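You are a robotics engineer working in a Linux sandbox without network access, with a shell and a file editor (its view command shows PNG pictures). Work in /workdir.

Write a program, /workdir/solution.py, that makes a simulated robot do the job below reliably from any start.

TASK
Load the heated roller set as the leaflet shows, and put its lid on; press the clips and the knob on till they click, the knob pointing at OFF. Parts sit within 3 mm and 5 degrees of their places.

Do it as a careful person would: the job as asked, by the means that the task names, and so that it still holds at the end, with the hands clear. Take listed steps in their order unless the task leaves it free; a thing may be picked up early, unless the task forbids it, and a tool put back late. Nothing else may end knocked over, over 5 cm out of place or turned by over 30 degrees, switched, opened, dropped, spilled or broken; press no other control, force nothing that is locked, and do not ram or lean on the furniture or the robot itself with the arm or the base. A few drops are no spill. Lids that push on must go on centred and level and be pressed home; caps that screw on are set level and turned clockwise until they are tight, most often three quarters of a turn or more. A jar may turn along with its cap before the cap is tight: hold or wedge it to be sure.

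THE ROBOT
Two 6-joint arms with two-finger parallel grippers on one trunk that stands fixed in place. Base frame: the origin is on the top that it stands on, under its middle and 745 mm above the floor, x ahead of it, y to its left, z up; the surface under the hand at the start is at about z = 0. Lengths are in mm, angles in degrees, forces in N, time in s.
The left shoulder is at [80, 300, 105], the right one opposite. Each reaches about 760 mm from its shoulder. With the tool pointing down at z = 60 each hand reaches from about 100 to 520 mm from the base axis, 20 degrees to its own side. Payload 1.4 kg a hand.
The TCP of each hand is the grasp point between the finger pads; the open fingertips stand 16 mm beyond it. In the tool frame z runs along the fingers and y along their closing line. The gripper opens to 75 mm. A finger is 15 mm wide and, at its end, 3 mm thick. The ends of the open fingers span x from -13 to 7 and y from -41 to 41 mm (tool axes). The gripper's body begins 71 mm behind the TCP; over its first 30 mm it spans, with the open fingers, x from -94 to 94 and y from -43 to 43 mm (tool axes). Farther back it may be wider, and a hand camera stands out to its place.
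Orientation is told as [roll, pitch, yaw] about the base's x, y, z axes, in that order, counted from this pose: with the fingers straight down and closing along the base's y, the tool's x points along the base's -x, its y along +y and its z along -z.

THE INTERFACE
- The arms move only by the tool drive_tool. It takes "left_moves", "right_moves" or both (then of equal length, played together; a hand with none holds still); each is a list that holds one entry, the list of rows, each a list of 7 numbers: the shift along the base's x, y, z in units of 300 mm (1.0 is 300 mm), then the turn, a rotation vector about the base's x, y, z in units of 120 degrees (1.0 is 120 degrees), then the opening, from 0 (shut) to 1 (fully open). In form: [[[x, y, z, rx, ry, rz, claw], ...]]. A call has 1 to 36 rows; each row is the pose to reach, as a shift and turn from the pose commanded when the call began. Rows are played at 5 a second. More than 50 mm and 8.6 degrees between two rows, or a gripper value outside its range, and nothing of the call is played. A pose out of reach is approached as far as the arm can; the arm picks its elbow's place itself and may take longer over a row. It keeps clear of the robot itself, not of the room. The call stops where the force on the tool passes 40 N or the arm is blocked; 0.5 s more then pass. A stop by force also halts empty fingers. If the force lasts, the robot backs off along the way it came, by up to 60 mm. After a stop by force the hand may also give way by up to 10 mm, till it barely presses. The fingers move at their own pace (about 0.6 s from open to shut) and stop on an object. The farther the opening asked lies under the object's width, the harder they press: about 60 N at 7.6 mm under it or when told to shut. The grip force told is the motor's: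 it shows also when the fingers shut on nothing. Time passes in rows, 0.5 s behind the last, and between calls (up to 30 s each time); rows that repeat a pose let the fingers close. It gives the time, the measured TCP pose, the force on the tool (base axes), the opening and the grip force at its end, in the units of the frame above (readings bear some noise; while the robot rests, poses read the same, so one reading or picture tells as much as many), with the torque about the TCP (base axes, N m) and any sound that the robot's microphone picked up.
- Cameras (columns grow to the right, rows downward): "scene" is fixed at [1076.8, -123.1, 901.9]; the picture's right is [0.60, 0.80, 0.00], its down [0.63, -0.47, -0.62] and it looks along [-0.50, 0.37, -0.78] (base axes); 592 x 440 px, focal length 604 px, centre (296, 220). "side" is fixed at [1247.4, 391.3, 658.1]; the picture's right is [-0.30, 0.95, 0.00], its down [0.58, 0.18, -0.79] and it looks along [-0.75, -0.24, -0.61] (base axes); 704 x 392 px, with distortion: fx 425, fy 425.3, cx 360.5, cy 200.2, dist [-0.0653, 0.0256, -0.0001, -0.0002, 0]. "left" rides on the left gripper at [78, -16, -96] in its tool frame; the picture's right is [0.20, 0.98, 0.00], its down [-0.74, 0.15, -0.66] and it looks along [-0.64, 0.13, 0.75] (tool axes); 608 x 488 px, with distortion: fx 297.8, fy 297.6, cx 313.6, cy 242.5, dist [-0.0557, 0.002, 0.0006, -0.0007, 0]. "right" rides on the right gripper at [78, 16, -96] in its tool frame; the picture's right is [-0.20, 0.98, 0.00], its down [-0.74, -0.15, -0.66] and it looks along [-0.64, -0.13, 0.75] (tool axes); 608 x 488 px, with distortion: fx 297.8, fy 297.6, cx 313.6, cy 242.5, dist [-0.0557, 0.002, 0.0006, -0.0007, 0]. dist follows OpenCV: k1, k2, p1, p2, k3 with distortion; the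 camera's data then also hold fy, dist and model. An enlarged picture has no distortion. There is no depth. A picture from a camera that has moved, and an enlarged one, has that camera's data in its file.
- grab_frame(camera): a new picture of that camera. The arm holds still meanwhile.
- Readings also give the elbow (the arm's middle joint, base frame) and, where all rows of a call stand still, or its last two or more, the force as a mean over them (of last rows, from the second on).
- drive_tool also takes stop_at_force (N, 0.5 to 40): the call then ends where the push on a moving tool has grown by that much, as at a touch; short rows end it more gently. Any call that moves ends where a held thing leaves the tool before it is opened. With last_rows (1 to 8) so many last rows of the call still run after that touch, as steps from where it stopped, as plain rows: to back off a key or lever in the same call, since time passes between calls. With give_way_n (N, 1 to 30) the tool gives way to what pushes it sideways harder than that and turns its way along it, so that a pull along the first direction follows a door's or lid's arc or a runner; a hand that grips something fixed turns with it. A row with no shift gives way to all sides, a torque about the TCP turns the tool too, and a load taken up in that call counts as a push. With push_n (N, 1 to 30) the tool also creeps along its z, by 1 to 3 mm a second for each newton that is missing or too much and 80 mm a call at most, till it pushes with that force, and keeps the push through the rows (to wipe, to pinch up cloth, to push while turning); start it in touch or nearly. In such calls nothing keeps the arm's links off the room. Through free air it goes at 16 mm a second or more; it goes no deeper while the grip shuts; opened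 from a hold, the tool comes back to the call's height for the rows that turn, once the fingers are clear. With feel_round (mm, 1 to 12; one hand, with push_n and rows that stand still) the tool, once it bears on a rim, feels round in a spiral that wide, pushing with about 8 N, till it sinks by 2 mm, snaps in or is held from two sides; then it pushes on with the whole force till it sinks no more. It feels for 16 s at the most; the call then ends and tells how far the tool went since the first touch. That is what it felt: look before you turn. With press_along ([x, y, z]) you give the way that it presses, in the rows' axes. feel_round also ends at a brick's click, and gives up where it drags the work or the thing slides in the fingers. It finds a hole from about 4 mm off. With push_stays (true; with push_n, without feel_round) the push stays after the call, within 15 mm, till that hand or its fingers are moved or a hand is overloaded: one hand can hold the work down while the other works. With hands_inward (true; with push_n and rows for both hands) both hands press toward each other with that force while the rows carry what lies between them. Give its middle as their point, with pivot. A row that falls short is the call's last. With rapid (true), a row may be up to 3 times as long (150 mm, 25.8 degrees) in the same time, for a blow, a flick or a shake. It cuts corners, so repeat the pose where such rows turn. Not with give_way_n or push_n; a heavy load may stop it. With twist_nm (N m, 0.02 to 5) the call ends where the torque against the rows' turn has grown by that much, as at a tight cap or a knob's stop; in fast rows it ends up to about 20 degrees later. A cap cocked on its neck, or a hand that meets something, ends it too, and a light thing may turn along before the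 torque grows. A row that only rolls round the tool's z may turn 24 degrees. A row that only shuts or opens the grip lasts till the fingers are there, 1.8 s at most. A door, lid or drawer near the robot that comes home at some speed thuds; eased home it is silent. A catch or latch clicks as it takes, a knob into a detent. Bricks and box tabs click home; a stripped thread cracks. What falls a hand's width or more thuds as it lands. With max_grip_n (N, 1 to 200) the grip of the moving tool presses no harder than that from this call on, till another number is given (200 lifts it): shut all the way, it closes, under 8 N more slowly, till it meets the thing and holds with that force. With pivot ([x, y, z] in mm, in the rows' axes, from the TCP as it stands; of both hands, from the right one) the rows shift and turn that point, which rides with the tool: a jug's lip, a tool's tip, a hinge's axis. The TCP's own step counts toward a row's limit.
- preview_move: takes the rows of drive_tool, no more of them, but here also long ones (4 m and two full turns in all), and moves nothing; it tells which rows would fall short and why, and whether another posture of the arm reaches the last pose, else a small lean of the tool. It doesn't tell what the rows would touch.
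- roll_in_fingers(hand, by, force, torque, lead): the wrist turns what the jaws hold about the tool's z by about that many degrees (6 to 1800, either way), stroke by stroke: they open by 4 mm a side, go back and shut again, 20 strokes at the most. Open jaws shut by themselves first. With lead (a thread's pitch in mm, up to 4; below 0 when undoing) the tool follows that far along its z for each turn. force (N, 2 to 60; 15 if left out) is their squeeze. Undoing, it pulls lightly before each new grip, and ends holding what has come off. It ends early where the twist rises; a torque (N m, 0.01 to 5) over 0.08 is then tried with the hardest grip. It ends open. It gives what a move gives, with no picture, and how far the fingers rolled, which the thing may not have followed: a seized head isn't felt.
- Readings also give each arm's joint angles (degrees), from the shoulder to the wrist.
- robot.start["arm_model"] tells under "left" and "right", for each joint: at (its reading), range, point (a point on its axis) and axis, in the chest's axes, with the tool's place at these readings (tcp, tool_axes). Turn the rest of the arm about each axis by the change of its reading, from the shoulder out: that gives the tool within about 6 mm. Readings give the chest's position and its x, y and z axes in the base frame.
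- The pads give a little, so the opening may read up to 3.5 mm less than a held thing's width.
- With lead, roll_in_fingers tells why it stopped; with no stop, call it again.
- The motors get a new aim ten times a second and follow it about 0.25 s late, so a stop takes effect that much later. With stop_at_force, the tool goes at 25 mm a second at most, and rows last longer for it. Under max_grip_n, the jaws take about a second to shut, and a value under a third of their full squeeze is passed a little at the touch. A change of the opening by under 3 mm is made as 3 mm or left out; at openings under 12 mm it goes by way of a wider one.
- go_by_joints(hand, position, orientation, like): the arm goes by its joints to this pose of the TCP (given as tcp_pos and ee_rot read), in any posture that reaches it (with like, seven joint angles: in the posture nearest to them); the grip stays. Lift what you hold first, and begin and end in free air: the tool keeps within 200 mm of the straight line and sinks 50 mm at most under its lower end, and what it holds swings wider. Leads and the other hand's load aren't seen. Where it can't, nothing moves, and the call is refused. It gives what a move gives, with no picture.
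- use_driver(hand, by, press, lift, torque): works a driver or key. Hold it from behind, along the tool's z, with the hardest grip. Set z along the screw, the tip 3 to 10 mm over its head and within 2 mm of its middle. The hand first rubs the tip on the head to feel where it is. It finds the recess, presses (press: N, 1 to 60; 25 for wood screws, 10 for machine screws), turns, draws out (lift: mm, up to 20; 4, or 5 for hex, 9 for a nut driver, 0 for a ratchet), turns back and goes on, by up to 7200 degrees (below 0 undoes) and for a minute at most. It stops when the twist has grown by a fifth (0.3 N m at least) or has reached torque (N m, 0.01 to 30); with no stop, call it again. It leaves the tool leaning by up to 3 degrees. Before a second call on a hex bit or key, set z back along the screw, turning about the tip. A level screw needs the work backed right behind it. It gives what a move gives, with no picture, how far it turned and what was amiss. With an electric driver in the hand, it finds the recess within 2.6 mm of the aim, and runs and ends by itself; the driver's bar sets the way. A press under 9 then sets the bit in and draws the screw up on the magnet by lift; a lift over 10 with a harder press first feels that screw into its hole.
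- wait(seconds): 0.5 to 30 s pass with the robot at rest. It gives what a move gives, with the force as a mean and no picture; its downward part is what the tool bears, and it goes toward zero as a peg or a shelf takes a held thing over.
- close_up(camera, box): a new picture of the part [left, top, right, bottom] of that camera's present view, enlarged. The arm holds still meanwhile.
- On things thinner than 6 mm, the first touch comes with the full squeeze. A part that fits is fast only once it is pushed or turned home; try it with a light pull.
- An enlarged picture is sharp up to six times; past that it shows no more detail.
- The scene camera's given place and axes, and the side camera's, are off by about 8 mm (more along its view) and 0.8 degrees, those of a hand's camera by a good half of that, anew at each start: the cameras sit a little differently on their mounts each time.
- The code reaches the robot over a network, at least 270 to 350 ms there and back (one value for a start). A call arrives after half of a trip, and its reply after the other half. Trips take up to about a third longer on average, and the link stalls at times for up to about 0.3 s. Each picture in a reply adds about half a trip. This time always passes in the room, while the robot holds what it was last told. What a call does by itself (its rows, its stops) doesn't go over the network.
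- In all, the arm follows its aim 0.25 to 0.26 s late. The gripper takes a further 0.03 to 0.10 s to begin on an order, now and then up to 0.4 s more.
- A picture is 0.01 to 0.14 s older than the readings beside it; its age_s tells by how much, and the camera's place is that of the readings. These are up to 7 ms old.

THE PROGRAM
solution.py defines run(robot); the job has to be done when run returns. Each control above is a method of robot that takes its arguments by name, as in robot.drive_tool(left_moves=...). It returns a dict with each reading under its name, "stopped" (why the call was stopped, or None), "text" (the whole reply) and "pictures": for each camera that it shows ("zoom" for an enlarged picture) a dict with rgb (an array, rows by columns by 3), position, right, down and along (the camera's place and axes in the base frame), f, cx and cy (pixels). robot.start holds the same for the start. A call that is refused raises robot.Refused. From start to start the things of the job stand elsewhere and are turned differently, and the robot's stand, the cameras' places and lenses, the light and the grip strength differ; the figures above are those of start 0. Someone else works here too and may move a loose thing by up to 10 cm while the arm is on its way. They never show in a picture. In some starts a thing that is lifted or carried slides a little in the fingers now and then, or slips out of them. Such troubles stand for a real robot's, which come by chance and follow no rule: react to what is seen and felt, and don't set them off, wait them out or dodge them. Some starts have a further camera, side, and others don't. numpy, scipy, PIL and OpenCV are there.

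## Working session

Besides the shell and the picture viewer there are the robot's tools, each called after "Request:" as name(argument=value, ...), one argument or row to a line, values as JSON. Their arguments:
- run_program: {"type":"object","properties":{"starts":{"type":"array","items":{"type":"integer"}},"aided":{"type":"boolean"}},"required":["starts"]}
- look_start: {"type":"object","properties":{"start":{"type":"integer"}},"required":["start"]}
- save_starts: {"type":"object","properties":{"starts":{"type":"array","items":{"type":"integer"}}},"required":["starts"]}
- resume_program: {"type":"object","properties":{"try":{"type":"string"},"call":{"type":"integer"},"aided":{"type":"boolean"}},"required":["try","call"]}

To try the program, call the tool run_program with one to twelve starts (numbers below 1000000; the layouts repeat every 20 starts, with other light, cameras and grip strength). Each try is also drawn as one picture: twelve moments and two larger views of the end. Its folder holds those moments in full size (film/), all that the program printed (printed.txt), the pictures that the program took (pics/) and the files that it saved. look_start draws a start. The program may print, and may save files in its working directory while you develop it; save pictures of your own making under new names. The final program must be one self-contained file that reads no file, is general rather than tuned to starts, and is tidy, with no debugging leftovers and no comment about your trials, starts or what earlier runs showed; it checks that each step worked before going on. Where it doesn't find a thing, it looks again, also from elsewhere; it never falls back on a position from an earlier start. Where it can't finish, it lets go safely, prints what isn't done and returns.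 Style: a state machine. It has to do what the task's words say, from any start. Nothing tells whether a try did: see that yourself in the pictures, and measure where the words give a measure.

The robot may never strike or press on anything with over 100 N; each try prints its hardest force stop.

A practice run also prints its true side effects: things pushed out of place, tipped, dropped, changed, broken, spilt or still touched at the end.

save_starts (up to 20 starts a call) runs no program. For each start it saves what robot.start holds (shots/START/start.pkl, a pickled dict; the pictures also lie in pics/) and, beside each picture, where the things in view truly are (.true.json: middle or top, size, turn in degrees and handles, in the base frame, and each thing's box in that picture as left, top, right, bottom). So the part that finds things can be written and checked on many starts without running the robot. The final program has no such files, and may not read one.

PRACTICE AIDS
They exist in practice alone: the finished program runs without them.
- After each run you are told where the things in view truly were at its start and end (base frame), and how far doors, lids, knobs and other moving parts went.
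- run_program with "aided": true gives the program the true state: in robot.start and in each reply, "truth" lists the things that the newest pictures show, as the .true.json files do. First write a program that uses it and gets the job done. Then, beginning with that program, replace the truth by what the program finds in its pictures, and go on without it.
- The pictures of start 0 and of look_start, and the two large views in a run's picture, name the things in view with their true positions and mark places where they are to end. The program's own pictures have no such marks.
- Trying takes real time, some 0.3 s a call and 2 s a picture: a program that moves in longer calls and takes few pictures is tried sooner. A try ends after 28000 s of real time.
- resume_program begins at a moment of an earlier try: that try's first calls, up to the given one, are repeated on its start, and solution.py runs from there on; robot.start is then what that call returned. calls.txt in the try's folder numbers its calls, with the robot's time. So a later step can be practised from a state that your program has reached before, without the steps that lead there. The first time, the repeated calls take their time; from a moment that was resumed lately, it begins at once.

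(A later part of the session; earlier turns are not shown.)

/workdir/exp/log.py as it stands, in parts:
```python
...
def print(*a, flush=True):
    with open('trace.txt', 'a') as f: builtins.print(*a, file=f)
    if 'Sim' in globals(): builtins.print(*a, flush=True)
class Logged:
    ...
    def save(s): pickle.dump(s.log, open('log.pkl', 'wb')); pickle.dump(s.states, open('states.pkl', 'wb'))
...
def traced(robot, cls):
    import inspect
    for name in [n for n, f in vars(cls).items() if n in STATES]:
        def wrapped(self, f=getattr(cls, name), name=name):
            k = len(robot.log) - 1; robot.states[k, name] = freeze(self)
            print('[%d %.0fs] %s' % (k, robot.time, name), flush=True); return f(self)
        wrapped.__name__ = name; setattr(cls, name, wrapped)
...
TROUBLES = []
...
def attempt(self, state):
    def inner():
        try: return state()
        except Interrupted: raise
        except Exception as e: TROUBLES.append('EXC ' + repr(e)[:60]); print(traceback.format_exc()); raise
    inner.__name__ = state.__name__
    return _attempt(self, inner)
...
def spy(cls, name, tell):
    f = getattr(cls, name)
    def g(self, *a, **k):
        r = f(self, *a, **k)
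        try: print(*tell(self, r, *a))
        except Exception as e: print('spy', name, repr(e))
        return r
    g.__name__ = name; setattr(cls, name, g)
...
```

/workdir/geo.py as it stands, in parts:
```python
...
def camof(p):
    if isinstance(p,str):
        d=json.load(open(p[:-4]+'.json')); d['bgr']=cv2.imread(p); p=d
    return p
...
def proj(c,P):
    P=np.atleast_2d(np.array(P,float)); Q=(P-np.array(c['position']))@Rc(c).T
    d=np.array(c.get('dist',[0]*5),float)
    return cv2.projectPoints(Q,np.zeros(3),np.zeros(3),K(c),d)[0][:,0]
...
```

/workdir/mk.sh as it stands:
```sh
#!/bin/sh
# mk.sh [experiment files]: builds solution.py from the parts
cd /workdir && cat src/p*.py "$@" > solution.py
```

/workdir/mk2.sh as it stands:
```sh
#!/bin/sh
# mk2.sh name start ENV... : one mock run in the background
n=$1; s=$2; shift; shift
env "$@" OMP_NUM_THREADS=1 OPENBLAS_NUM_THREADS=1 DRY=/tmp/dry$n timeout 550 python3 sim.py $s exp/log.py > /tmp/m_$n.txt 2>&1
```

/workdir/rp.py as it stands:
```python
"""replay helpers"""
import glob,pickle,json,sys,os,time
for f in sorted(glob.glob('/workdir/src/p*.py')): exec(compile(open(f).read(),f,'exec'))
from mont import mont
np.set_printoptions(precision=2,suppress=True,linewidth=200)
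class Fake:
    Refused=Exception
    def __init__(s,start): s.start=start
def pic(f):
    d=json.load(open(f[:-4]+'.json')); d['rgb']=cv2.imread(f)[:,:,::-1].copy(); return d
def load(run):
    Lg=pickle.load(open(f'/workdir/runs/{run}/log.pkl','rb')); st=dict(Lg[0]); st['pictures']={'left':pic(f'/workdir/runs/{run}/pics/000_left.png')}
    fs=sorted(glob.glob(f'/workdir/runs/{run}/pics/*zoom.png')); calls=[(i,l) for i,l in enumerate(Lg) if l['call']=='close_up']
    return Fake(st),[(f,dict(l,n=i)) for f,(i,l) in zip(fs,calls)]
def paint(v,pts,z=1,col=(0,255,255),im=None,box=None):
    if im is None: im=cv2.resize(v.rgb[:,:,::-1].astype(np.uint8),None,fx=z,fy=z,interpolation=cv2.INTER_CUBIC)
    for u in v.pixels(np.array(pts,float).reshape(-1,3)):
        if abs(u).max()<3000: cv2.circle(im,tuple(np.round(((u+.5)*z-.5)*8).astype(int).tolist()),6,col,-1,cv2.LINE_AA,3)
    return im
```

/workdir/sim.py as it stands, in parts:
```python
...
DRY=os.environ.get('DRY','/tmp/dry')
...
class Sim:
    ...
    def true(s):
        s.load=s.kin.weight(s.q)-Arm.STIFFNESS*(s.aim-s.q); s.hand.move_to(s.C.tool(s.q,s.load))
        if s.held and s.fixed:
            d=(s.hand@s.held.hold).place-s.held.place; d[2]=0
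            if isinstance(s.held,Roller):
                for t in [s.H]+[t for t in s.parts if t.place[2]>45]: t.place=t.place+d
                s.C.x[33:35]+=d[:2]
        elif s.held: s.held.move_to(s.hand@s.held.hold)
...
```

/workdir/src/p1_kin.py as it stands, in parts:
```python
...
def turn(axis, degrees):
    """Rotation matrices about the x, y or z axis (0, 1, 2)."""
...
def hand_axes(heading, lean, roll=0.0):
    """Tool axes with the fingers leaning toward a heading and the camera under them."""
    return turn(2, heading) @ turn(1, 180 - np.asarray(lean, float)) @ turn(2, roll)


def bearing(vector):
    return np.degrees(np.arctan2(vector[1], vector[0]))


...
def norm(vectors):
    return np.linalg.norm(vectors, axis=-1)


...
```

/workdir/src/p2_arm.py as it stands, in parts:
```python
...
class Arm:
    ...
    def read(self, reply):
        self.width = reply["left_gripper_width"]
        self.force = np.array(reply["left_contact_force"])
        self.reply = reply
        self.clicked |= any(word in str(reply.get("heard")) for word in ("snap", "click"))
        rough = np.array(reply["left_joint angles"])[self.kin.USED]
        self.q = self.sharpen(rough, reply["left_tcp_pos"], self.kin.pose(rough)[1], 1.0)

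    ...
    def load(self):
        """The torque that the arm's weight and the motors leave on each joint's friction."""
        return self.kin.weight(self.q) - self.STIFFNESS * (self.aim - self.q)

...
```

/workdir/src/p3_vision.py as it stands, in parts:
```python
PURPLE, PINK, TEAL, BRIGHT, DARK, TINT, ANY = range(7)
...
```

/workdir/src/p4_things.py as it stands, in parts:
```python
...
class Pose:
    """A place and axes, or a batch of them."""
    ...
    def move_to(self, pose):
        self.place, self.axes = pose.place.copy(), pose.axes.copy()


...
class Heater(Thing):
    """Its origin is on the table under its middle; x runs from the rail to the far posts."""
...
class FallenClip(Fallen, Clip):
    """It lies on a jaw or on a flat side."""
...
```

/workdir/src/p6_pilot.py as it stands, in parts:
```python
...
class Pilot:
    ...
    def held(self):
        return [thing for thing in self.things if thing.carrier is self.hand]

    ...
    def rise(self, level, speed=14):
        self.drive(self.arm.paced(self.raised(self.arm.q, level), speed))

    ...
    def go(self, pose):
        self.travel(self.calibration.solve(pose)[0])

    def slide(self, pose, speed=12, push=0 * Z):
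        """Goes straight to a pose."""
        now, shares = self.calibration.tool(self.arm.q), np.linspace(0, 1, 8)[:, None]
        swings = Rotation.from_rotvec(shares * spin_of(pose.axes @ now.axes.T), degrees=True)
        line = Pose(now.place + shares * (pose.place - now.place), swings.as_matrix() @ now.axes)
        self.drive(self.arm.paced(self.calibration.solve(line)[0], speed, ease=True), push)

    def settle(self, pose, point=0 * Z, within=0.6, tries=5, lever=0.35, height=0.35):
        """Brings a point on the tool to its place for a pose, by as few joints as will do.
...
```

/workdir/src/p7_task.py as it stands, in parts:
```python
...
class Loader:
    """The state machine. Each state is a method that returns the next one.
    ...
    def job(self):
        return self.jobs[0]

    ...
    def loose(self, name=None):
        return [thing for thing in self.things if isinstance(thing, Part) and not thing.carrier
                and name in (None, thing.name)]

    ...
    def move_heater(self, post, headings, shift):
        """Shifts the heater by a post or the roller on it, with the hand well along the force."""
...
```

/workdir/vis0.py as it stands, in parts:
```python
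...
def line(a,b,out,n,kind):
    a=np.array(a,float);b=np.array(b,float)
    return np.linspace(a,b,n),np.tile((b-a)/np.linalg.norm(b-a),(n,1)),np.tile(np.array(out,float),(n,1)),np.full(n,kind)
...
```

```bash
cd /workdir; tail -4 /tmp/m_a.txt | cut -c1-250; echo ------; grep -vE '^    (fit|settled)|look #|lid error|seated|pushed|SOUND' /tmp/m_b.txt | cut -c1-200 | head -130
```

```text
[262 448s] withdraw
Not done: small roller, lid
t 455.0000000000008 troubles ['the small roller is not between the fingers ', 'the small roller is not between the fingers ', 'the small roller is not between the fingers ', 'the small roller is not between the fingers ', 'the small roller is not bet
sim time 455 pics 90 calls 265 cpu 209
------
[0 0s] find_heater
[4 7s] calibrate
[18 33s] search
[34 63s] choose
[34 63s] approach
[38 70s] grasp
   SIM grasp clip [-60. 145.   9.] side 0.2 lean 16 heading -4
[40 74s] carry
[43 78s] align
[47 84s] insert
inserted release [-0.1 -0.5  6.2]
[49 88s] release
   SIM released clip off [ 0.1 -0.5  6. ] tilt 0.4 yaw -0.0 t 88
   SIM touch clip [435.   65.   51.2] -2.0 call 50
[51 91s] press
   SIM grasp clip [-118.   -72.    51.2] side -0.1 lean 13 heading 0
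[60 106s] release
   SIM released clip off [0. 0. 0.] tilt 0.0 yaw 0.0 t 106
   SIM touch clip [435.   65.   51.2] -1.2 call 61
[62 109s] verify
[63 109s] choose
[63 109s] approach
[67 117s] grasp
   SIM grasp clip [ 60. 145.   9.] side 0.0 lean 32 heading -7
[69 121s] carry
[72 127s] align
[76 133s] insert
inserted release [-0.1  0.1  6.6]
[78 137s] release
   SIM released clip off [-0.1  0.1  6.5] tilt 0.4 yaw 0.1 t 137
[80 140s] press
   SIM grasp clip [-118.   -38.    51.2] side -0.5 lean 13 heading 0
[89 155s] release
   SIM released clip off [0. 0. 0.] tilt 0.0 yaw 0.0 t 155
[91 158s] verify
[92 158s] choose
[92 158s] approach
[96 167s] grasp
   SIM grasp clip [120. 145.   9.] side 0.3 lean 44 heading 5
[98 171s] carry
[101 177s] align
[105 184s] insert
inserted release [-1.1 -0.2  4.6]
[107 188s] release
   SIM released clip off [-0.3 -0.1  4.5] tilt 1.1 yaw -0.3 t 188
   SIM touch clip [435.  133.   51.2] -1.6 call 108
[109 191s] press
   SIM grasp clip [-118.    -4.    51.2] side 0.3 lean 13 heading -0
[118 206s] release
   SIM released clip off [0. 0. 0.] tilt 0.0 yaw 0.0 t 206
[120 209s] verify
[121 209s] choose
[121 209s] examine
[127 220s] choose
[127 220s] make_room
[127 220s] approach
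[131 226s] grasp
   SIM grasp clip [ -5.6 151.   20.1] side -0.2 lean 20 heading 31
[133 230s] carry
[133 230s] set_down
   SIM released clip off [-209.    24.8  -34.6] tilt 94.3 yaw -114.2 t 239
[140 247s] choose
[140 247s] examine
[146 257s] choose
[146 257s] make_room
[146 257s] approach
[151 267s] grasp
   SIM grasp clip [-327.    96.8   20.1] side -0.3 lean 0 heading 63
[153 270s] carry
[153 270s] set_down
   SIM released clip off [-177.5   23.   -34.2] tilt 94.6 yaw 80.2 t 282
[160 291s] choose
[160 291s] examine
[166 301s] choose
[166 301s] approach
[170 311s] grasp
   SIM grasp clip [-295.5   95.1   20.1] side 0.2 lean 42 heading 78
[172 315s] carry
[175 322s] align
[179 328s] insert
inserted release [-0.3 -0.   5.8]
[181 332s] release
   SIM released clip off [-0.6 -0.   5.5] tilt 2.0 yaw 0.3 t 332
[183 336s] press
   SIM grasp clip [-118.    30.    51.2] side 0.6 lean 13 heading 0
[192 351s] release
   SIM released clip off [0. 0. 0.] tilt 0.0 yaw 0.0 t 351
   SIM touch clip [435.  167.   51.2] -1.1 call 193
[194 354s] verify
[195 354s] choose
[195 354s] approach
[199 364s] grasp
   SIM grasp knob [-125.  145.    9.] side 0.8 lean 12 heading -108
[201 368s] carry
[204 371s] align
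[208 377s] insert
inserted release [-0.7  0.2  1.3]
[213 387s] release
   SIM released knob off [-1.3  1.1  1.9] tilt 0.9 yaw -1.0 t 387
[215 390s] verify
[217 390s] choose
[217 390s] stretch
pinch [274.4  40.    9.2] [  3.4  72.5  22.5  19.4  59.3 -11.5] lack 136.6
[219 395s] choose
[219 395s] approach
[224 404s] grasp
   SIM grasp small roller [-40.   52.   51.2] side 0.5 lean 28 heading -15
[226 407s] carry
[226 407s] hook
hook: the small roller is not between the fingers as it should be
[228 411s] recover
[229 413s] carry
[229 413s] hook
hook: the small roller is not between the fingers as it should be
[231 415s] recover
[232 417s] carry
[232 417s] hook
hook: the small roller is not between the fingers as it should be
[234 419s] recover
[235 421s] carry
[235 421s] hook
hook: the small roller is not between the fingers as it should be
[237 423s] recover
[238 426s] carry
carry: the small roller is not between the fingers as it should be
[240 428s] recover
[241 431s] carry
carry: the small roller is not between the fingers as it should be
[243 433s] recover
[244 435s] carry
```

```bash
cd /workdir; python3 - <<'EOF'
s=open('sim.py').read()
s=s.replace("""            d=(s.hand@s.held.hold).place-s.held.place; d[2]=0
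""","""            d=(s.hand@s.held.hold).place-s.held.place
            if d[2]>9: s.fixed=False
            d[2]=0
""")
open('sim.py','w').write(s)
EOF
cat > sh.sh <<'EOF'
#!/bin/sh
# sh.sh name [n]: short view of a mock log
grep -vE '^    (fit|settled)|look #|lid error|seated|pushed|SOUND|\] (choose|carry|align|insert|release|press|verify|grasp|approach)$|inserted release|SIM touch clip' /tmp/m_$1.txt | cut -c1-220 | head -${2:-60}
EOF
chmod +x sh.sh
(./mk2.sh a 2 SKIP=12 CFALL=2,70,150,100,1 &  ./mk2.sh b 3 SKIP=12 CFALL=0,-70,122,-60,0 ; wait); ./sh.sh a; echo -----; ./sh.sh b
```

```text
[0 0s] find_heater
[4 7s] calibrate
[18 32s] search
   SIM grasp clip [-60. 145.   9.] side -0.3 lean 16 heading -4
   SIM released clip off [1.2 0.3 6. ] tilt 0.3 yaw 0.1 t 87
   SIM grasp clip [-118.   -72.    51.2] side 0.5 lean 13 heading -0
   SIM released clip off [0. 0. 0.] tilt 0.0 yaw 0.0 t 105
   SIM grasp clip [  0. 145.   9.] side -0.1 lean 16 heading 6
   SIM released clip off [0.4 0.2 5.7] tilt 0.2 yaw 0.1 t 136
   SIM grasp clip [-118.   -38.    51.2] side -0.2 lean 13 heading -0
   SIM released clip off [0. 0. 0.] tilt 0.0 yaw 0.0 t 154
   SIM grasp clip [120. 145.   9.] side -1.4 lean 40 heading 4
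   SIM released clip off [0.7 0.2 5.6] tilt 1.2 yaw -0.3 t 188
   SIM grasp clip [-118.    -4.    51.2] side -0.2 lean 13 heading 0
   SIM released clip off [0. 0. 0.] tilt 0.0 yaw 0.0 t 206
[122 209s] examine
[128 219s] make_room
   SIM grasp clip [ 73.1 132.3  21. ] side -3.5 lean 40 heading -68
[134 233s] set_down
   SIM released clip off [-211.9  109.3  -33.2] tilt 90.2 yaw -1.1 t 249
[142 258s] examine
   SIM grasp clip [-329.9  181.3   21. ] side -0.4 lean 38 heading 89
[154 289s] set_down
   SIM released clip off [-115.1    3.   -44.1] tilt 0.3 yaw 40.4 t 300
   SIM grasp clip [-233.1  -69.     9. ] side 1.4 lean 16 heading 40
   SIM released clip off [0.9 0.2 6. ] tilt 0.1 yaw 0.2 t 334
   SIM grasp clip [-118.    30.    51.2] side 0.3 lean 14 heading -0
   SIM released clip off [0. 0. 0.] tilt 0.0 yaw 0.0 t 351
   SIM grasp knob [-125.  145.    9.] side -0.7 lean 12 heading -107
   SIM released knob off [-0.   1.   1.5] tilt 0.6 yaw -1.2 t 386
   SIM touch knob [430.  191.   52.5] -2.2 call 209
[212 390s] stretch
pinch [274.5  39.9   9.2] [  4.9  73.3  22.8  21.1  57.7 -13.2] lack 132.5
   SIM grasp small roller [-40.   52.   51.2] side 0.7 lean 28 heading -11
[225 412s] hook
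pinch [275.2  40.8   9.3] [  4.9  73.3  22.8  21.2  57.7 -13.2] lack 131.8
hook [-38.   92.4   0. ]
   SIM touch roller on lid top -0.3
   SIM touch small roller [663.4 170.1  51.2] -4.5 call 229
   SIM touch small roller [663.4 170.1  51.2] -6.8 call 229
   SIM touch small roller [663.4 170.1  51.2] -8.1 call 229
[232 433s] hook
pinch [251.  122.2   9.3] [ 3.1 65.7 43.1 -2.2 80.1 -3.1] lack 0.0
   SIM released small roller off [ 1.   0.1 15.8] tilt 0.3 yaw -2.9 t 450
[244 454s] stretch
pinch [251.2 122.3   9.4] [ 3.1 65.8 42.9 -2.1 80.1 -3.2] lack 0.0
pinch [251.4 122.    9.1] [ 3.1 66.  42.5 -1.9 80.1 -3.2] lack 0.0
   SIM grasp lid [251.8 122.3   9. ] side -0.1 lean 77 heading -10
[252 470s] set_down
   SIM released lid off [-0.2 -4.9 59.4] tilt 0.1 yaw 90.1 t 486
   SIM grasp lid [ 37.8  -4.9 113.2] side 0.2 lean 52 heading -15
[267 504s] set_down
   SIM released lid off [-154.6    0.4  -43. ] tilt 0.2 yaw 100.0 t 521
   SIM grasp lid [-272.6   30.4    9. ] side -0.7 lean 48 heading -90
   SIM released lid off [-0.9  0.2 -2. ] tilt 0.0 yaw 180.0 t 566
[296 569s] check_lid
lid next_job [-0.8  0.2  0.1] [0. 0. 0.]
[300 576s] withdraw
t 582.4500000000005 troubles ['left 0']
sim time 582 pics 97 calls 303 cpu 107
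-----
[0 0s] find_heater
[4 7s] calibrate
[18 32s] search
approach: things are not where they were
[28 51s] recover
[30 56s] search
   SIM grasp clip [  0. 145.   9.] side -0.3 lean 16 heading 8
   SIM released clip off [ 0.2 -0.3  6.9] tilt 0.5 yaw -0.2 t 115
   SIM grasp clip [-118.   -72.    51.2] side -0.3 lean 13 heading 1
   SIM released clip off [ 0. -0.  0.] tilt 0.0 yaw 0.0 t 133
   SIM grasp clip [ 60. 145.   9.] side -0.6 lean 28 heading -7
   SIM released clip off [0.  0.6 5.8] tilt 0.3 yaw -0.0 t 164
   SIM grasp clip [-118.   -38.    51.2] side -0.9 lean 13 heading 2
   SIM released clip off [-0. -0.  0.] tilt 0.0 yaw 0.0 t 182
   SIM grasp clip [120. 145.   9.] side 0.3 lean 40 heading 6
   SIM released clip off [ 3.6 -0.7  8. ] tilt 2.2 yaw -0.4 t 217
   SIM grasp clip [-118.    -4.    51.2] side 0.3 lean 14 heading 0
   SIM released clip off [-0.  0.  0.] tilt 0.0 yaw 0.0 t 235
[134 238s] examine
[140 249s] make_room
   SIM grasp clip [-79.  137.6  20.1] side -2.7 lean 10 heading -67
[146 261s] set_down
   SIM released clip off [-161.6  106.2  -35. ] tilt 94.8 yaw 53.2 t 271
[153 279s] examine
   SIM grasp clip [-279.6  178.3   20.1] side 0.2 lean 42 heading 51
   SIM released clip off [-1.6  1.2  4.4] tilt 4.5 yaw 0.1 t 324
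   SIM grasp clip [-118.    30.    51.2] side -0.2 lean 13 heading 1
   SIM released clip off [0. 0. 0.] tilt 0.0 yaw 0.0 t 343
   SIM grasp knob [-125.  145.    9.] side -0.1 lean 16 heading -106
   SIM released knob off [0.7 0.6 1.7] tilt 0.3 yaw -1.6 t 378
[211 381s] stretch
pinch [274.7  39.9   9.2] [  4.1  74.4  22.5  17.7  62.3 -11.1] lack 132.0
   SIM grasp small roller [-40.   52.   51.2] side -0.4 lean 27 heading -15
[223 403s] hook
pinch [274.1  39.7   9.1] [  4.1  74.3  22.6  17.7  62.3 -11.1] lack 132.2
hook [-38.7  92.8   0. ]
   SIM touch small roller [664.5 178.2  51.2] -1.3 call 227
   SIM touch small roller [664.5 178.2  51.2] -2.3 call 227
[230 424s] hook
pinch [251.9 120.5   9.4] [ 2.4 67.  42.2 -5.5 84.7 -1. ] lack 0.0
   SIM released small roller off [-0.3  0.4 13.8] tilt 0.8 yaw 2.1 t 443
[243 446s] stretch
pinch [252.4 120.7   9.2] [ 2.4 67.1 41.9 -5.4 84.7 -1. ] lack 0.0
pinch [252.8 120.8   9.2] [ 2.4 67.4 41.5 -5.2 84.7 -1. ] lack 0.0
   SIM grasp lid [252.9 120.8   9. ] side -0.1 lean 77 heading -9
[251 462s] set_down
   SIM released lid off [-0.6 -5.3 60.1] tilt 0.1 yaw 90.0 t 478
   SIM grasp lid [ 37.4  -5.3 113.2] side 0.1 lean 52 heading -19
[266 496s] set_down
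   SIM released lid off [-178.2    1.8  -43.6] tilt 0.1 yaw 78.8 t 514
   SIM grasp lid [-296.2  -36.2    9. ] side -0.4 lean 48 heading -110
   SIM released lid off [ 0.7 -0.2 -0.9] tilt 0.2 yaw -179.9 t 559
[294 562s] check_lid
lid next_job [ 0.7 -0.2  0. ] [  -0.     0.  -179.9]
[298 569s] withdraw
t 575.8000000000006 troubles ['things are not where they were', 'left 0']
sim time 576 pics 98 calls 301 cpu 103
```

```bash
cd /workdir; ls runs | tail -30; ls runs/033_start112; cat runs/033_start112/printed.txt; ls exp; cat exp/e2[2-9].py 2>/dev/null | head -120
```

```text
030_start66
030_start68
030_start69
030_start75
030_start78
031_start65
032_start80
032_start82
032_start84
032_start85
032_start87
032_start90
032_start91
032_start92
032_start93
032_start94
032_start96
032_start99
033_start100
033_start101
033_start103
033_start104
033_start106
033_start107
033_start108
033_start109
033_start110
033_start111
033_start112
033_start115
calls.txt
film.png
printed.txt
solution.py
hook: the arm was stopped: stopped in row 6 (left hand): the held thing left the tool; the commanded pose is now the measured one
align: the hand does not come to its place
make_room: the clip is out of reach
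approach: the clip is not where it was
search: no clip was found
make_room: the clip is out of reach
search: no clip was found
search: no clip was found
search: no clip was found
search: no clip was found
search: no clip was found
make_room: the clip is out of reach
make_room: the clip is out of reach
search: no clip was found
make_room: the clip is out of reach
Not done: clip, knob, lid
e10.py
e11.py
e20.py
e21.py
e8.py
e9.py
log.py
```

```bash
cd /workdir; python3 - <<'EOF'
import json,glob,pickle
for n in range(20):
    T={t['name']:t for f in glob.glob(f'shots/{n}/pics/*.true.json') for t in json.load(open(f))['things']}
    h=[t for k,t in T.items() if 'heater' in k][0]; l=[t for k,t in T.items() if 'leaf' in k]
    s=pickle.load(open(f'shots/{n}/start.pkl','rb'))
    print(n,h['centre'],h['yaw'],[(t['centre'],t.get('size'),t['yaw']) for t in l], s['left_joint angles'][:2])
print(T.keys())
EOF
cat src/p2_arm.py | sed -n 1,133p
```

```text
0 [552.0, 121.0, 53.0] -179.0 [] [0.7, 24.8]
1 [553.0, 137.0, 53.0] 180.0 [] [0.6, 24.8]
2 [548.0, 119.0, 53.0] 180.0 [] [0.7, 24.8]
3 [549.0, 124.0, 53.0] -179.0 [] [0.7, 24.8]
4 [553.0, 117.0, 53.0] -178.0 [] [0.5, 24.9]
5 [544.0, 125.0, 53.0] 179.0 [] [0.6, 24.9]
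6 [546.0, 123.0, 53.0] 178.0 [] [0.6, 24.9]
7 [551.0, 112.0, 53.0] 180.0 [] [0.7, 24.8]
8 [547.0, 131.0, 53.0] 179.0 [] [0.7, 24.8]
9 [544.0, 128.0, 53.0] 179.0 [] [0.6, 24.8]
10 [554.0, 125.0, 53.0] -179.0 [] [0.5, 24.9]
11 [552.0, 132.0, 53.0] 178.0 [] [0.7, 24.8]
12 [548.0, 119.0, 53.0] -179.0 [] [0.7, 24.9]
13 [550.0, 142.0, 53.0] 180.0 [] [0.6, 24.9]
14 [550.0, 142.0, 53.0] 180.0 [] [0.6, 24.8]
15 [550.0, 142.0, 53.0] 180.0 [] [0.7, 24.9]
16 [550.0, 142.0, 53.0] 180.0 [] [0.7, 24.9]
17 [550.0, 142.0, 53.0] 180.0 [] [0.6, 24.9]
18 [550.0, 142.0, 53.0] 180.0 [] [0.6, 25.0]
19 [550.0, 142.0, 53.0] 180.0 [] [0.6, 24.9]
dict_keys(['roller heater', 'large roller', 'roller lid', 'medium roller', 'small roller', 'roller clip'])


class Interrupted(Exception):
    """A step did not go as planned; the state machine decides what comes next."""


class HeaterLost(Interrupted):
    """The heater is not where it was."""


class Arm:
    """Drives the soft joints, adding to each aim what friction will take off it.

    All joint angles here are readings, not true angles.
    """

    STIFFNESS = np.radians([80, 80, 80, 10, 10, 10])
    FRICTION = np.array([[0.6, 0.25, 0.05, 1.0, 1.1, 0.8], [0.6, 0.75, 0.5, 1.0, 1.1, 0.8]])
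    FRICTION_PER_LOAD = np.array([0, 0.13, 0.15, 0.2, 0.2, 0.2])
    SCATTER = np.array([0.07, 0.2, 0.35, 0.25, 0.12, 0.13])
    LAG_ROWS = np.array([0.3, 0.3, 0.3, 0.7, 0.7, 0.7])
    MAX_OPENING = 75.0

    def __init__(self, robot):
        self.robot = robot
        self.kin = Kinematics(robot.start)
        self.friction = self.FRICTION.copy()
        self.opening, self.payload = self.MAX_OPENING, 0.0
        self.clicked = False
        self.read(robot.start)
        self.aim = self.q
        self.aim_known = False

    def read(self, reply):
        self.width = reply["left_gripper_width"]
        self.force = np.array(reply["left_contact_force"])
        self.reply = reply
        self.clicked |= any(word in str(reply.get("heard")) for word in ("snap", "click"))
        rough = np.array(reply["left_joint angles"])[self.kin.USED]
        self.q = self.sharpen(rough, reply["left_tcp_pos"], self.kin.pose(rough)[1], 1.0)

    def sharpen(self, q, place, axes, trust):
        """Joint angles near q that fit a reported tool pose."""
        for _ in range(2):
            now, now_axes = self.kin.pose(q)
            scale = np.repeat([0.3, 1 / trust], 3)
            jacobian = self.kin.jacobian(q) * scale[:, None]
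            miss = np.r_[place - now, spin_of(axes @ now_axes.T)] * scale
            q = q + np.linalg.solve(jacobian.T @ jacobian + 0.3 * np.eye(6), jacobian.T @ miss)
        return q

    def strides(self, path, shift):
        """The length of each step of a joint path in rows that shift the tool so far at most."""
        places, axes = self.kin.pose(path)
        swings = norm(spin_of(axes[1:] @ np.swapaxes(axes[:-1], 1, 2)))
        return np.maximum(norm(np.diff(places, axis=0)) / shift, swings / 7.2)

    def send(self, aims):
        """Plays joint aims as rows; returns why the arm was stopped, if it was."""
        rows = [self.aim]
        for aim in np.clip(aims, *self.kin.limits.T):
            parts = int(10.6 * self.strides(np.linspace(rows[-1], aim, 13), 42).max()) + 1
            rows += list(np.linspace(rows[-1], aim, parts + 1)[1:])
        for first in range(1, len(rows), 36):
            chunk = np.array(rows[first:first + 36])
            origin, origin_axes = self.kin.pose(self.aim)
            places, axes = self.kin.pose(chunk)
            table = np.c_[(places - origin) / 300, spin_of(axes @ origin_axes.T) / 120,
                          np.full(len(chunk), min(self.opening / self.MAX_OPENING, 1))]
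            self.read(self.robot.drive_tool(left_moves=[table.tolist()]))
            self.aim = chunk[-1]
            if self.reply["stopped"] or "out of reach" in self.reply["text"]:
                self.aim, self.aim_known = self.q, False
                return self.reply["stopped"] or "a pose was out of reach"
        return None

    def anchor(self, q):
        """Goes to q by an absolute order, after which the aim is known again."""
        place, axes = self.kin.pose(q)
        angles = Rotation.from_matrix(axes @ turn(1, 180)).as_euler("xyz", degrees=True)
        self.read(self.robot.go_by_joints(hand="left", position=place.tolist(),
                                          orientation=angles.tolist()))
        self.aim, self.aim_known = q, True

    def load(self):
        """The torque that the arm's weight and the motors leave on each joint's friction."""
        return self.kin.weight(self.q) - self.STIFFNESS * (self.aim - self.q)

    def offsets(self, q, ways, push):
        """What to add to the aim for joints to slide their ways (0: to rest) and to push."""
        grown = self.FRICTION_PER_LOAD * abs(self.kin.weight(q))
        rising, falling = self.friction[0] + grown, self.friction[1] + grown
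        points, lines, place, _ = self.kin.chain(q)
        torque = np.cross(lines, place[..., None, :] - points) @ (push + self.payload * Z) / 1000
        return (rising - falling) / 2 + ways * (rising + falling) / 2 + torque / self.STIFFNESS

    def follow(self, path, push=0 * Z, learn=False):
        """Follows joint angles, one row each, and comes to rest with the joints unstrained.

        In free air it may learn from how far each joint fell short.
        """
        path = np.vstack([self.q, path])
        steps = np.diff(path, axis=0)
        way, run, ways = np.zeros(6), np.zeros(6), []
        for step in steps:
            run = np.where(step * run > 0, run + step, step)
            way = np.where(abs(run) > 0.05, np.sign(run), way)
            ways.append(way)
        leads = self.LAG_ROWS * (steps[1:] + steps[:-1]) / 2
        rows = np.vstack([path[0], path[1:-1] + leads, [path[-1]] * 4])
        ways = np.array([ways[0], *ways, way, way, 0 * way])
        stopped = self.send(rows + self.offsets(rows, ways, push))
        if learn and not stopped:
            joints = np.flatnonzero(abs(run) > (0.05 if len(steps) == 1 else 1))
            short = np.clip((path[-1] - self.q) * way, -0.6, 0.6)
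            stuck = (self.q - path[0]) * way < 0.04
            gain = np.where(stuck, 1, 0.35 if len(steps) == 1 else 0.15)
            self.friction[(way[joints] < 0).astype(int), joints] += (gain * short)[joints]
            self.friction = np.clip(self.friction, self.FRICTION - 0.7, self.FRICTION + 0.9)
        return stopped

    def paced(self, path, speed, ease=False):
        """Resamples a dense joint path into rows, at a tool speed in mm a row."""
        total = np.r_[0, np.cumsum(self.strides(path, speed) + 1e-6)]
        shares = np.ones(int(np.ceil(total[-1] + ease)))
        if ease:
            shares[-2:] = [0.65, 0.3][-len(shares):]
        marks = np.cumsum(shares) / shares.sum() * total[-1]
        return np.stack([np.interp(marks, total, joint) for joint in path.T], -1)

    def grip(self, opening):
        self.opening = float(np.clip(opening, 0, self.MAX_OPENING))
        self.send([self.aim])
```

View /workdir/start0/pics/000_scene.png

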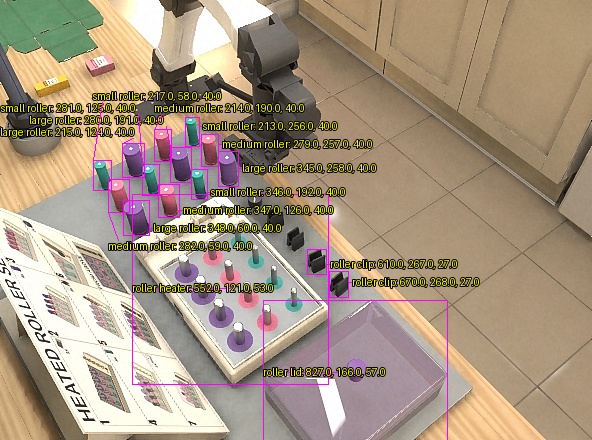

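```bash
cd /workdir; cat geo.py; cat start0/pics/000_scene.json | head -40; ls start0/pics shots/0/pics
```

```text
import numpy as np, cv2, json
def camof(p):
    if isinstance(p,str):
        d=json.load(open(p[:-4]+'.json')); d['bgr']=cv2.imread(p); p=d
    return p
def Rc(c): return np.array([c['right'],c['down'],c['along']],float)
def K(c): return np.array([[c['f'],0,c['cx']],[0,c.get('fy',c['f']),c['cy']],[0,0,1.]])
def proj(c,P):
    P=np.atleast_2d(np.array(P,float)); Q=(P-np.array(c['position']))@Rc(c).T
    d=np.array(c.get('dist',[0]*5),float)
    return cv2.projectPoints(Q,np.zeros(3),np.zeros(3),K(c),d)[0][:,0]
def ray(c,uv):
    uv=np.atleast_2d(np.array(uv,float))
    n=cv2.undistortPoints(uv[:,None],K(c),np.array(c.get('dist',[0]*5),float))[:,0]
    return np.c_[n,np.ones(len(n))]@Rc(c)
def onz(c,uv,z):
    r=ray(c,uv); o=np.array(c['position']); return o+r*((z-o[2])/r[:,2])[:,None]
{"position": [1076.8, -123.1, 901.9], "right": [0.5984, 0.8012, 0.0], "down": [0.6258, -0.4674, -0.6244], "along": [-0.5002, 0.3736, -0.7811], "f": 604.4, "cx": 296.0, "cy": 220.0, "age_s": 0.04}shots/0/pics:
000_left.json
000_left.png
000_left.true.json
000_right.json
000_right.png
000_right.true.json
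000_scene.json
000_scene.png
000_scene.true.json
000_side.json
000_side.png
000_side.true.json

start0/pics:
000_left.json
000_left.png
000_right.json
000_right.png
000_scene.json
000_scene.png
000_side.json
000_side.png
```

```bash
cd /workdir; python3 - <<'EOF'
from geo import *
import glob
ims=[]
for n in (0,7,13,1):
    c=camof(f'shots/{n}/pics/000_scene.png')
    T={t['name']:t for f in glob.glob(f'shots/{n}/pics/*.true.json') for t in json.load(open(f))['things']}
    h=T['roller heater']; a=np.radians(h['yaw']-180); R=np.array([[np.cos(a),-np.sin(a),0],[np.sin(a),np.cos(a),0],[0,0,1]])
    im=cv2.resize(c['bgr'],None,fx=2,fy=2,interpolation=cv2.INTER_CUBIC)
    for y,col in ((-95,(0,255,0)),(-125,(0,255,255)),(-155,(0,0,255))):
        P=np.array([[x,y,9] for x in (-200,260)])@R.T+[*h['centre'][:2],0]
        u=proj(c,P)*2; cv2.line(im,tuple(np.int32(u[0]).tolist()),tuple(np.int32(u[1]).tolist()),col,1)
    ims.append(im[330:880,0:640])
cv2.imwrite('/tmp/a.png',np.vstack([np.hstack(ims[:2]),np.hstack(ims[2:])]))
EOF
```

```text
(no output)
```

View /tmp/a.png

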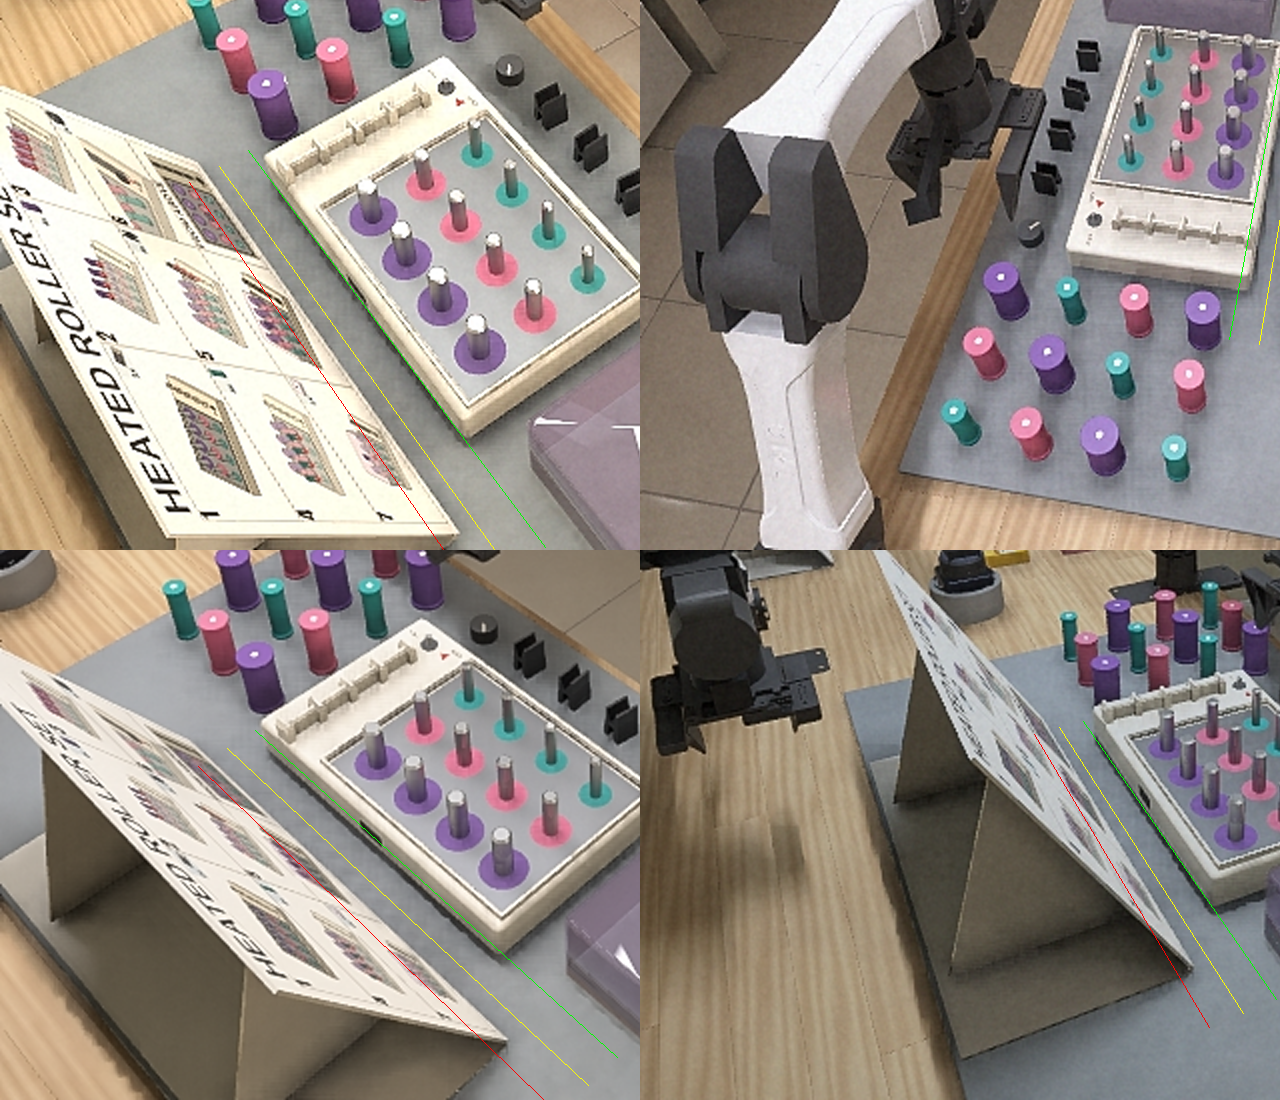

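```bash
cd /workdir; cat > exp/e30.py <<'EOF'


PLANS = {(552, 121): ('T', (0, 0), (2, 180), 3), (553, 137): ('T', (1, 90), (3, 0), 0), (548, 119): ('T', (0, -90), (2, 45), 3),
         (549, 124): ('T', (3, 0), (1, 135), 0), (553, 117): ('T', (1, 0), (3, -90), 0), (544, 125): ('T', (2, -45), (0, 90), 3),
         (546, 123): ('T', (0, 180), (3, 180), 1), (551, 112): ('T', (1, -135), (2, 90), 0),
         (547, 131): ('H', 27), (544, 128): ('H', 33), (554, 125): ('H', 22), (552, 132): ('H', 30)}
def all_truth(robot, word):
    for d in robot.log[::-1]:
        if 'truth' in d and any(word in t['name'] for t in d['truth']): return [(t['centre'], t['yaw'], t['tilt']) for t in d['truth'] if word in t['name']]
_rests = Loader.rests
def rests(self):
    r = _rests(self); low = r[r.place[:, 1] < 100] + [0, -66, 0]
    return Pose(np.r_[r.place, low.place], np.r_[r.axes, low.axes])
Loader.rests = rests
def provoke(self):
    pilot = self.pilot
    clips = sorted(self.loose('clip'), key=lambda c: c.place[0])
    if self.plan[0] == 'H':
        while self.jobs[0].make is not Clip and self.stage == 0:
            return self.choose
        self.move_heater(Heater.POSTS[TEAL, 1], range(-90, -49, 5), self.plan[1] * Y); self.pulls = 2
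        return self.choose
    for k, way in self.plan[1:3]:
        c = clips[k]; d = turn(2, way) @ X; self.arm.opening = 0
        start = Pose(c.place + 47 * Z - 21 * d, hand_axes(0, 8 if k < 2 else 28 if k == 2 else 40)); start.place = start.place + 16 * (-Z - start.axes[:, 2])
        self.things.remove(c)
        try:
            pilot.go(start + 30 * Z); pilot.settle(start + 20 * Z, within=1.5, tries=2); pilot.slide(start); pilot.settle(start, within=2, tries=2, height=1)
            pilot.slide(start + 36 * d, speed=14); pilot.rise(120)
        except Interrupted as e: print('provoke', e)
        if 'Sim' in globals(): sim.parts[12 + k].move_to(Pose(c.place + 30 * d, turn(2, way)) @ FallenClip.STANCES[int(abs(d[1]) > .8)])
    self.things.remove(clips[self.plan[3]])
    for c in self.loose('clip'): c.name = 'other'
    self.jobs = [j for j in self.jobs if j.make is Clip][:3]; self.arm.opening = 40; self.part = None
    return self.search
Loader.provoke = provoke
spy(Loader, 'examine', lambda s, r: ('examined', s.part.middle, s.part.axes[2], 'z heading %.0f' % bearing(s.part.axes[:, 2]), 'truth', all_truth(s.pilot.robot, 'clip')))
spy(Loader, 'search', lambda s, r: ('found', [(type(p).__name__, np.round(p.middle), p.doubtful) for p in s.loose('clip')]))
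spy(Loader, 'move_heater', lambda s, r, *a: ('heater', s.heater.place, bearing(s.heater.axes[:, 0]), all_truth(s.pilot.robot, 'heater')))
def run(robot):
    try:
        robot = Logged(robot); traced(robot, Loader); loader = Loader(robot); loader.jobs[0].strokes = 0
        state = loader.find_heater
        while state.__name__ != 'choose': state = loader.attempt(state)
        if 'Sim' in globals(): place = sim.H.place[:2]
        else: place = np.array(all_truth(robot, 'heater')[0][0][:2])
        loader.plan = PLANS[min(PLANS, key=lambda k: norm(place - k))]; print('PLAN', loader.plan); TROUBLES.append(str(loader.plan))
        if loader.plan[0] == 'H':
            clips = [j for j in loader.jobs if j.make is Clip]
            loader.jobs = loader.jobs[9:12] + clips[:3]
            while len(loader.jobs) > 3 and robot.time < 300: state = loader.attempt(state)
        loader.stage = 1; loader.MAX_EFFORT = 90
        _att = loader.attempt
        state = loader.provoke
        while loader.jobs and loader.job.effort < 90 and robot.time < 560:
            loader.job.effort += 1; state = loader.attempt(state)
        TROUBLES.append('left %d' % len(loader.jobs))
    except Exception: print(traceback.format_exc()); builtins.print(traceback.format_exc()[-300:])
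    finally: robot.save(); builtins.print('t', robot.time, 'troubles', TROUBLES)
EOF
cat > mk3.sh <<'EOF'
#!/bin/sh
# mk3.sh name start exp ENV... : one mock run of an experiment
n=$1; s=$2; e=$3; shift; shift; shift
env "$@" OMP_NUM_THREADS=1 OPENBLAS_NUM_THREADS=1 DRY=/tmp/dry$n timeout 550 python3 sim.py $s exp/log.py $e > /tmp/m_$n.txt 2>&1
EOF
chmod +x mk3.sh; (./mk3.sh a 0 exp/e30.py & ./mk3.sh b 8 exp/e30.py; wait); ./sh.sh a; echo ----; ./sh.sh b
```

```text
[0 0s] find_heater
[4 7s] calibrate
[18 33s] search
found [('Clip', array([488., 265.,  29.]), False), ('Clip', array([609., 267.,  28.]), False), ('Clip', array([668., 269.,  29.]), False), ('Clip', array([550., 266.,  28.]), False)]
PLAN ('T', (0, 0), (2, 180), 3)
[40 83s] search
found [('Clip', array([668., 269.,  28.]), True), ('FallenClip', array([518., 264.,  21.]), True), ('FallenClip', array([580., 267.,  20.]), True)]
[56 111s] examine
examined [669.2 267.9  27.3] [0. 0. 1.] z heading -150 truth None
   SIM grasp clip [120. 145.   9.] side 0.6 lean 40 heading 6
   SIM released clip off [-0.5  1.   4.4] tilt 0.3 yaw 0.0 t 150
   SIM grasp clip [-118.   -72.    51.2] side -0.4 lean 13 heading 2
   SIM released clip off [ 0. -0.  0.] tilt 0.0 yaw 0.0 t 168
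[92 171s] examine
examined [518.3 264.4  20.8] [-1.   0.  -0.1] z heading 0 truth None
[98 181s] examine
examined [579.  266.5  20.3] [-1.  -0.  -0.1] z heading -180 truth None
[104 194s] make_room
   SIM grasp clip [-49.1 144.5  21.8] side 0.3 lean 10 heading -0
[110 206s] set_down
   SIM released clip off [-145.8  -52.3  -32.3] tilt 94.5 yaw 26.0 t 221
[118 230s] examine
examined [273.7 -13.9  19.3] [-1.  -0.  -0.1] z heading -160 truth None
   SIM grasp clip [-263.7 -124.3   20.1] side 0.5 lean 41 heading 20
   SIM released clip off [-1.3  0.9  4.1] tilt 4.1 yaw 0.1 t 277
   SIM grasp clip [-118.   -38.    51.2] side -0.3 lean 13 heading 1
   SIM released clip off [-0. -0.  0.] tilt 0.0 yaw 0.0 t 295
[155 298s] make_room
   SIM grasp clip [ 47.6 144.8  21.4] side 0.1 lean 20 heading 0
[162 313s] set_down
   SIM released clip off [-142.7  -54.9  -30.7] tilt 94.7 yaw 17.1 t 325
[169 333s] examine
examined [276.6 -16.3  19.3] [-1.  -0.  -0.1] z heading -160 truth None
   SIM grasp clip [-260.6 -126.9   20.1] side 0.9 lean 42 heading 20
   SIM released clip off [-0.7  0.1  5. ] tilt 3.8 yaw 0.1 t 377
   SIM grasp clip [-118.    -4.    51.2] side 0.3 lean 13 heading 1
   SIM released clip off [-0.  0.  0.] tilt 0.0 yaw 0.0 t 396
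t 398.70000000000044 troubles ["('T', (0, 0), (2, 180), 3)", 'left 0']
sim time 399 pics 75 calls 204 cpu 94
----
[0 0s] find_heater
[4 7s] calibrate
[18 32s] search
found [('Clip', array([487., 276.,  29.]), False), ('Clip', array([610., 273.,  28.]), False), ('Clip', array([669., 273.,  29.]), False), ('Clip', array([550., 275.,  28.]), False)]
PLAN ('H', 27)
   SIM grasp small roller [-337.  140.    9.] side -0.1 lean 44 heading -80
   SIM released small roller off [ 0.4  0.2 16. ] tilt 0.3 yaw 68.2 t 81
   SIM grasp small roller [-337.  -58.    9.] side 0.4 lean 32 heading -73
   SIM released small roller off [ 0.4  0.2 16. ] tilt 0.4 yaw 59.8 t 114
   SIM grasp small roller [-205.   74.    9.] side 0.3 lean 24 heading -5
   SIM released small roller off [ 0.7  0.3 16.1] tilt 0.4 yaw -15.9 t 145
   SIM grasp small roller [12.  52.  51.2] side 0.2 lean 64 heading -81
   SIM released small roller off [-0.  0.  0.] tilt 0.0 yaw -0.0 t 167
heater [545.8 156.9   0. ] -1.051553160772495 None
   SIM grasp clip [-58.1 118.1   9. ] side -0.5 lean 20 heading -96
[100 188s] set_down
   SIM released clip off [-189.8  -74.4  -44.1] tilt 0.3 yaw -18.6 t 199
   SIM grasp clip [-307.8 -146.4    9. ] side 0.6 lean 16 heading -19
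   SIM released clip off [0.4 0.5 5.4] tilt 0.3 yaw -0.3 t 234
   SIM grasp clip [-118.   -72.    51.2] side 0.3 lean 13 heading -1
   SIM released clip off [-0.  0.  0.] tilt 0.0 yaw -0.0 t 252
[136 255s] make_room
[136 255s] push_heater
   SIM grasp small roller [12.  52.  51.2] side -0.4 lean 64 heading -76
   SIM released small roller off [-0.  0.  0.] tilt 0.0 yaw -0.0 t 275
heater [546.4 128.9   0. ] -1.0692740766734603 None
   SIM grasp clip [  0.6 146.    9. ] side 0.0 lean 16 heading 6
   SIM released clip off [ 1.4 -1.1  5.7] tilt 0.3 yaw 0.0 t 311
   SIM grasp clip [-118.   -38.    51.2] side 0.2 lean 13 heading -1
   SIM released clip off [0. 0. 0.] tilt 0.0 yaw -0.0 t 329
   SIM grasp clip [ 60.6 146.    9. ] side 0.4 lean 32 heading -8
   SIM released clip off [ 1.  -0.2  6.4] tilt 0.5 yaw 0.1 t 360
   SIM grasp clip [-118.    -4.    51.2] side 0.3 lean 13 heading -1
   SIM released clip off [ 0. -0.  0.] tilt 0.0 yaw -0.0 t 378
t 381.45000000000033 troubles ["('H', 27)", 'left 0']
sim time 382 pics 64 calls 206 cpu 52
```

```bash
cd /workdir; ./mk.sh exp/log.py exp/e30.py; python3 -c "import ast;ast.parse(open('solution.py').read())"
```

```text
(no output)
```

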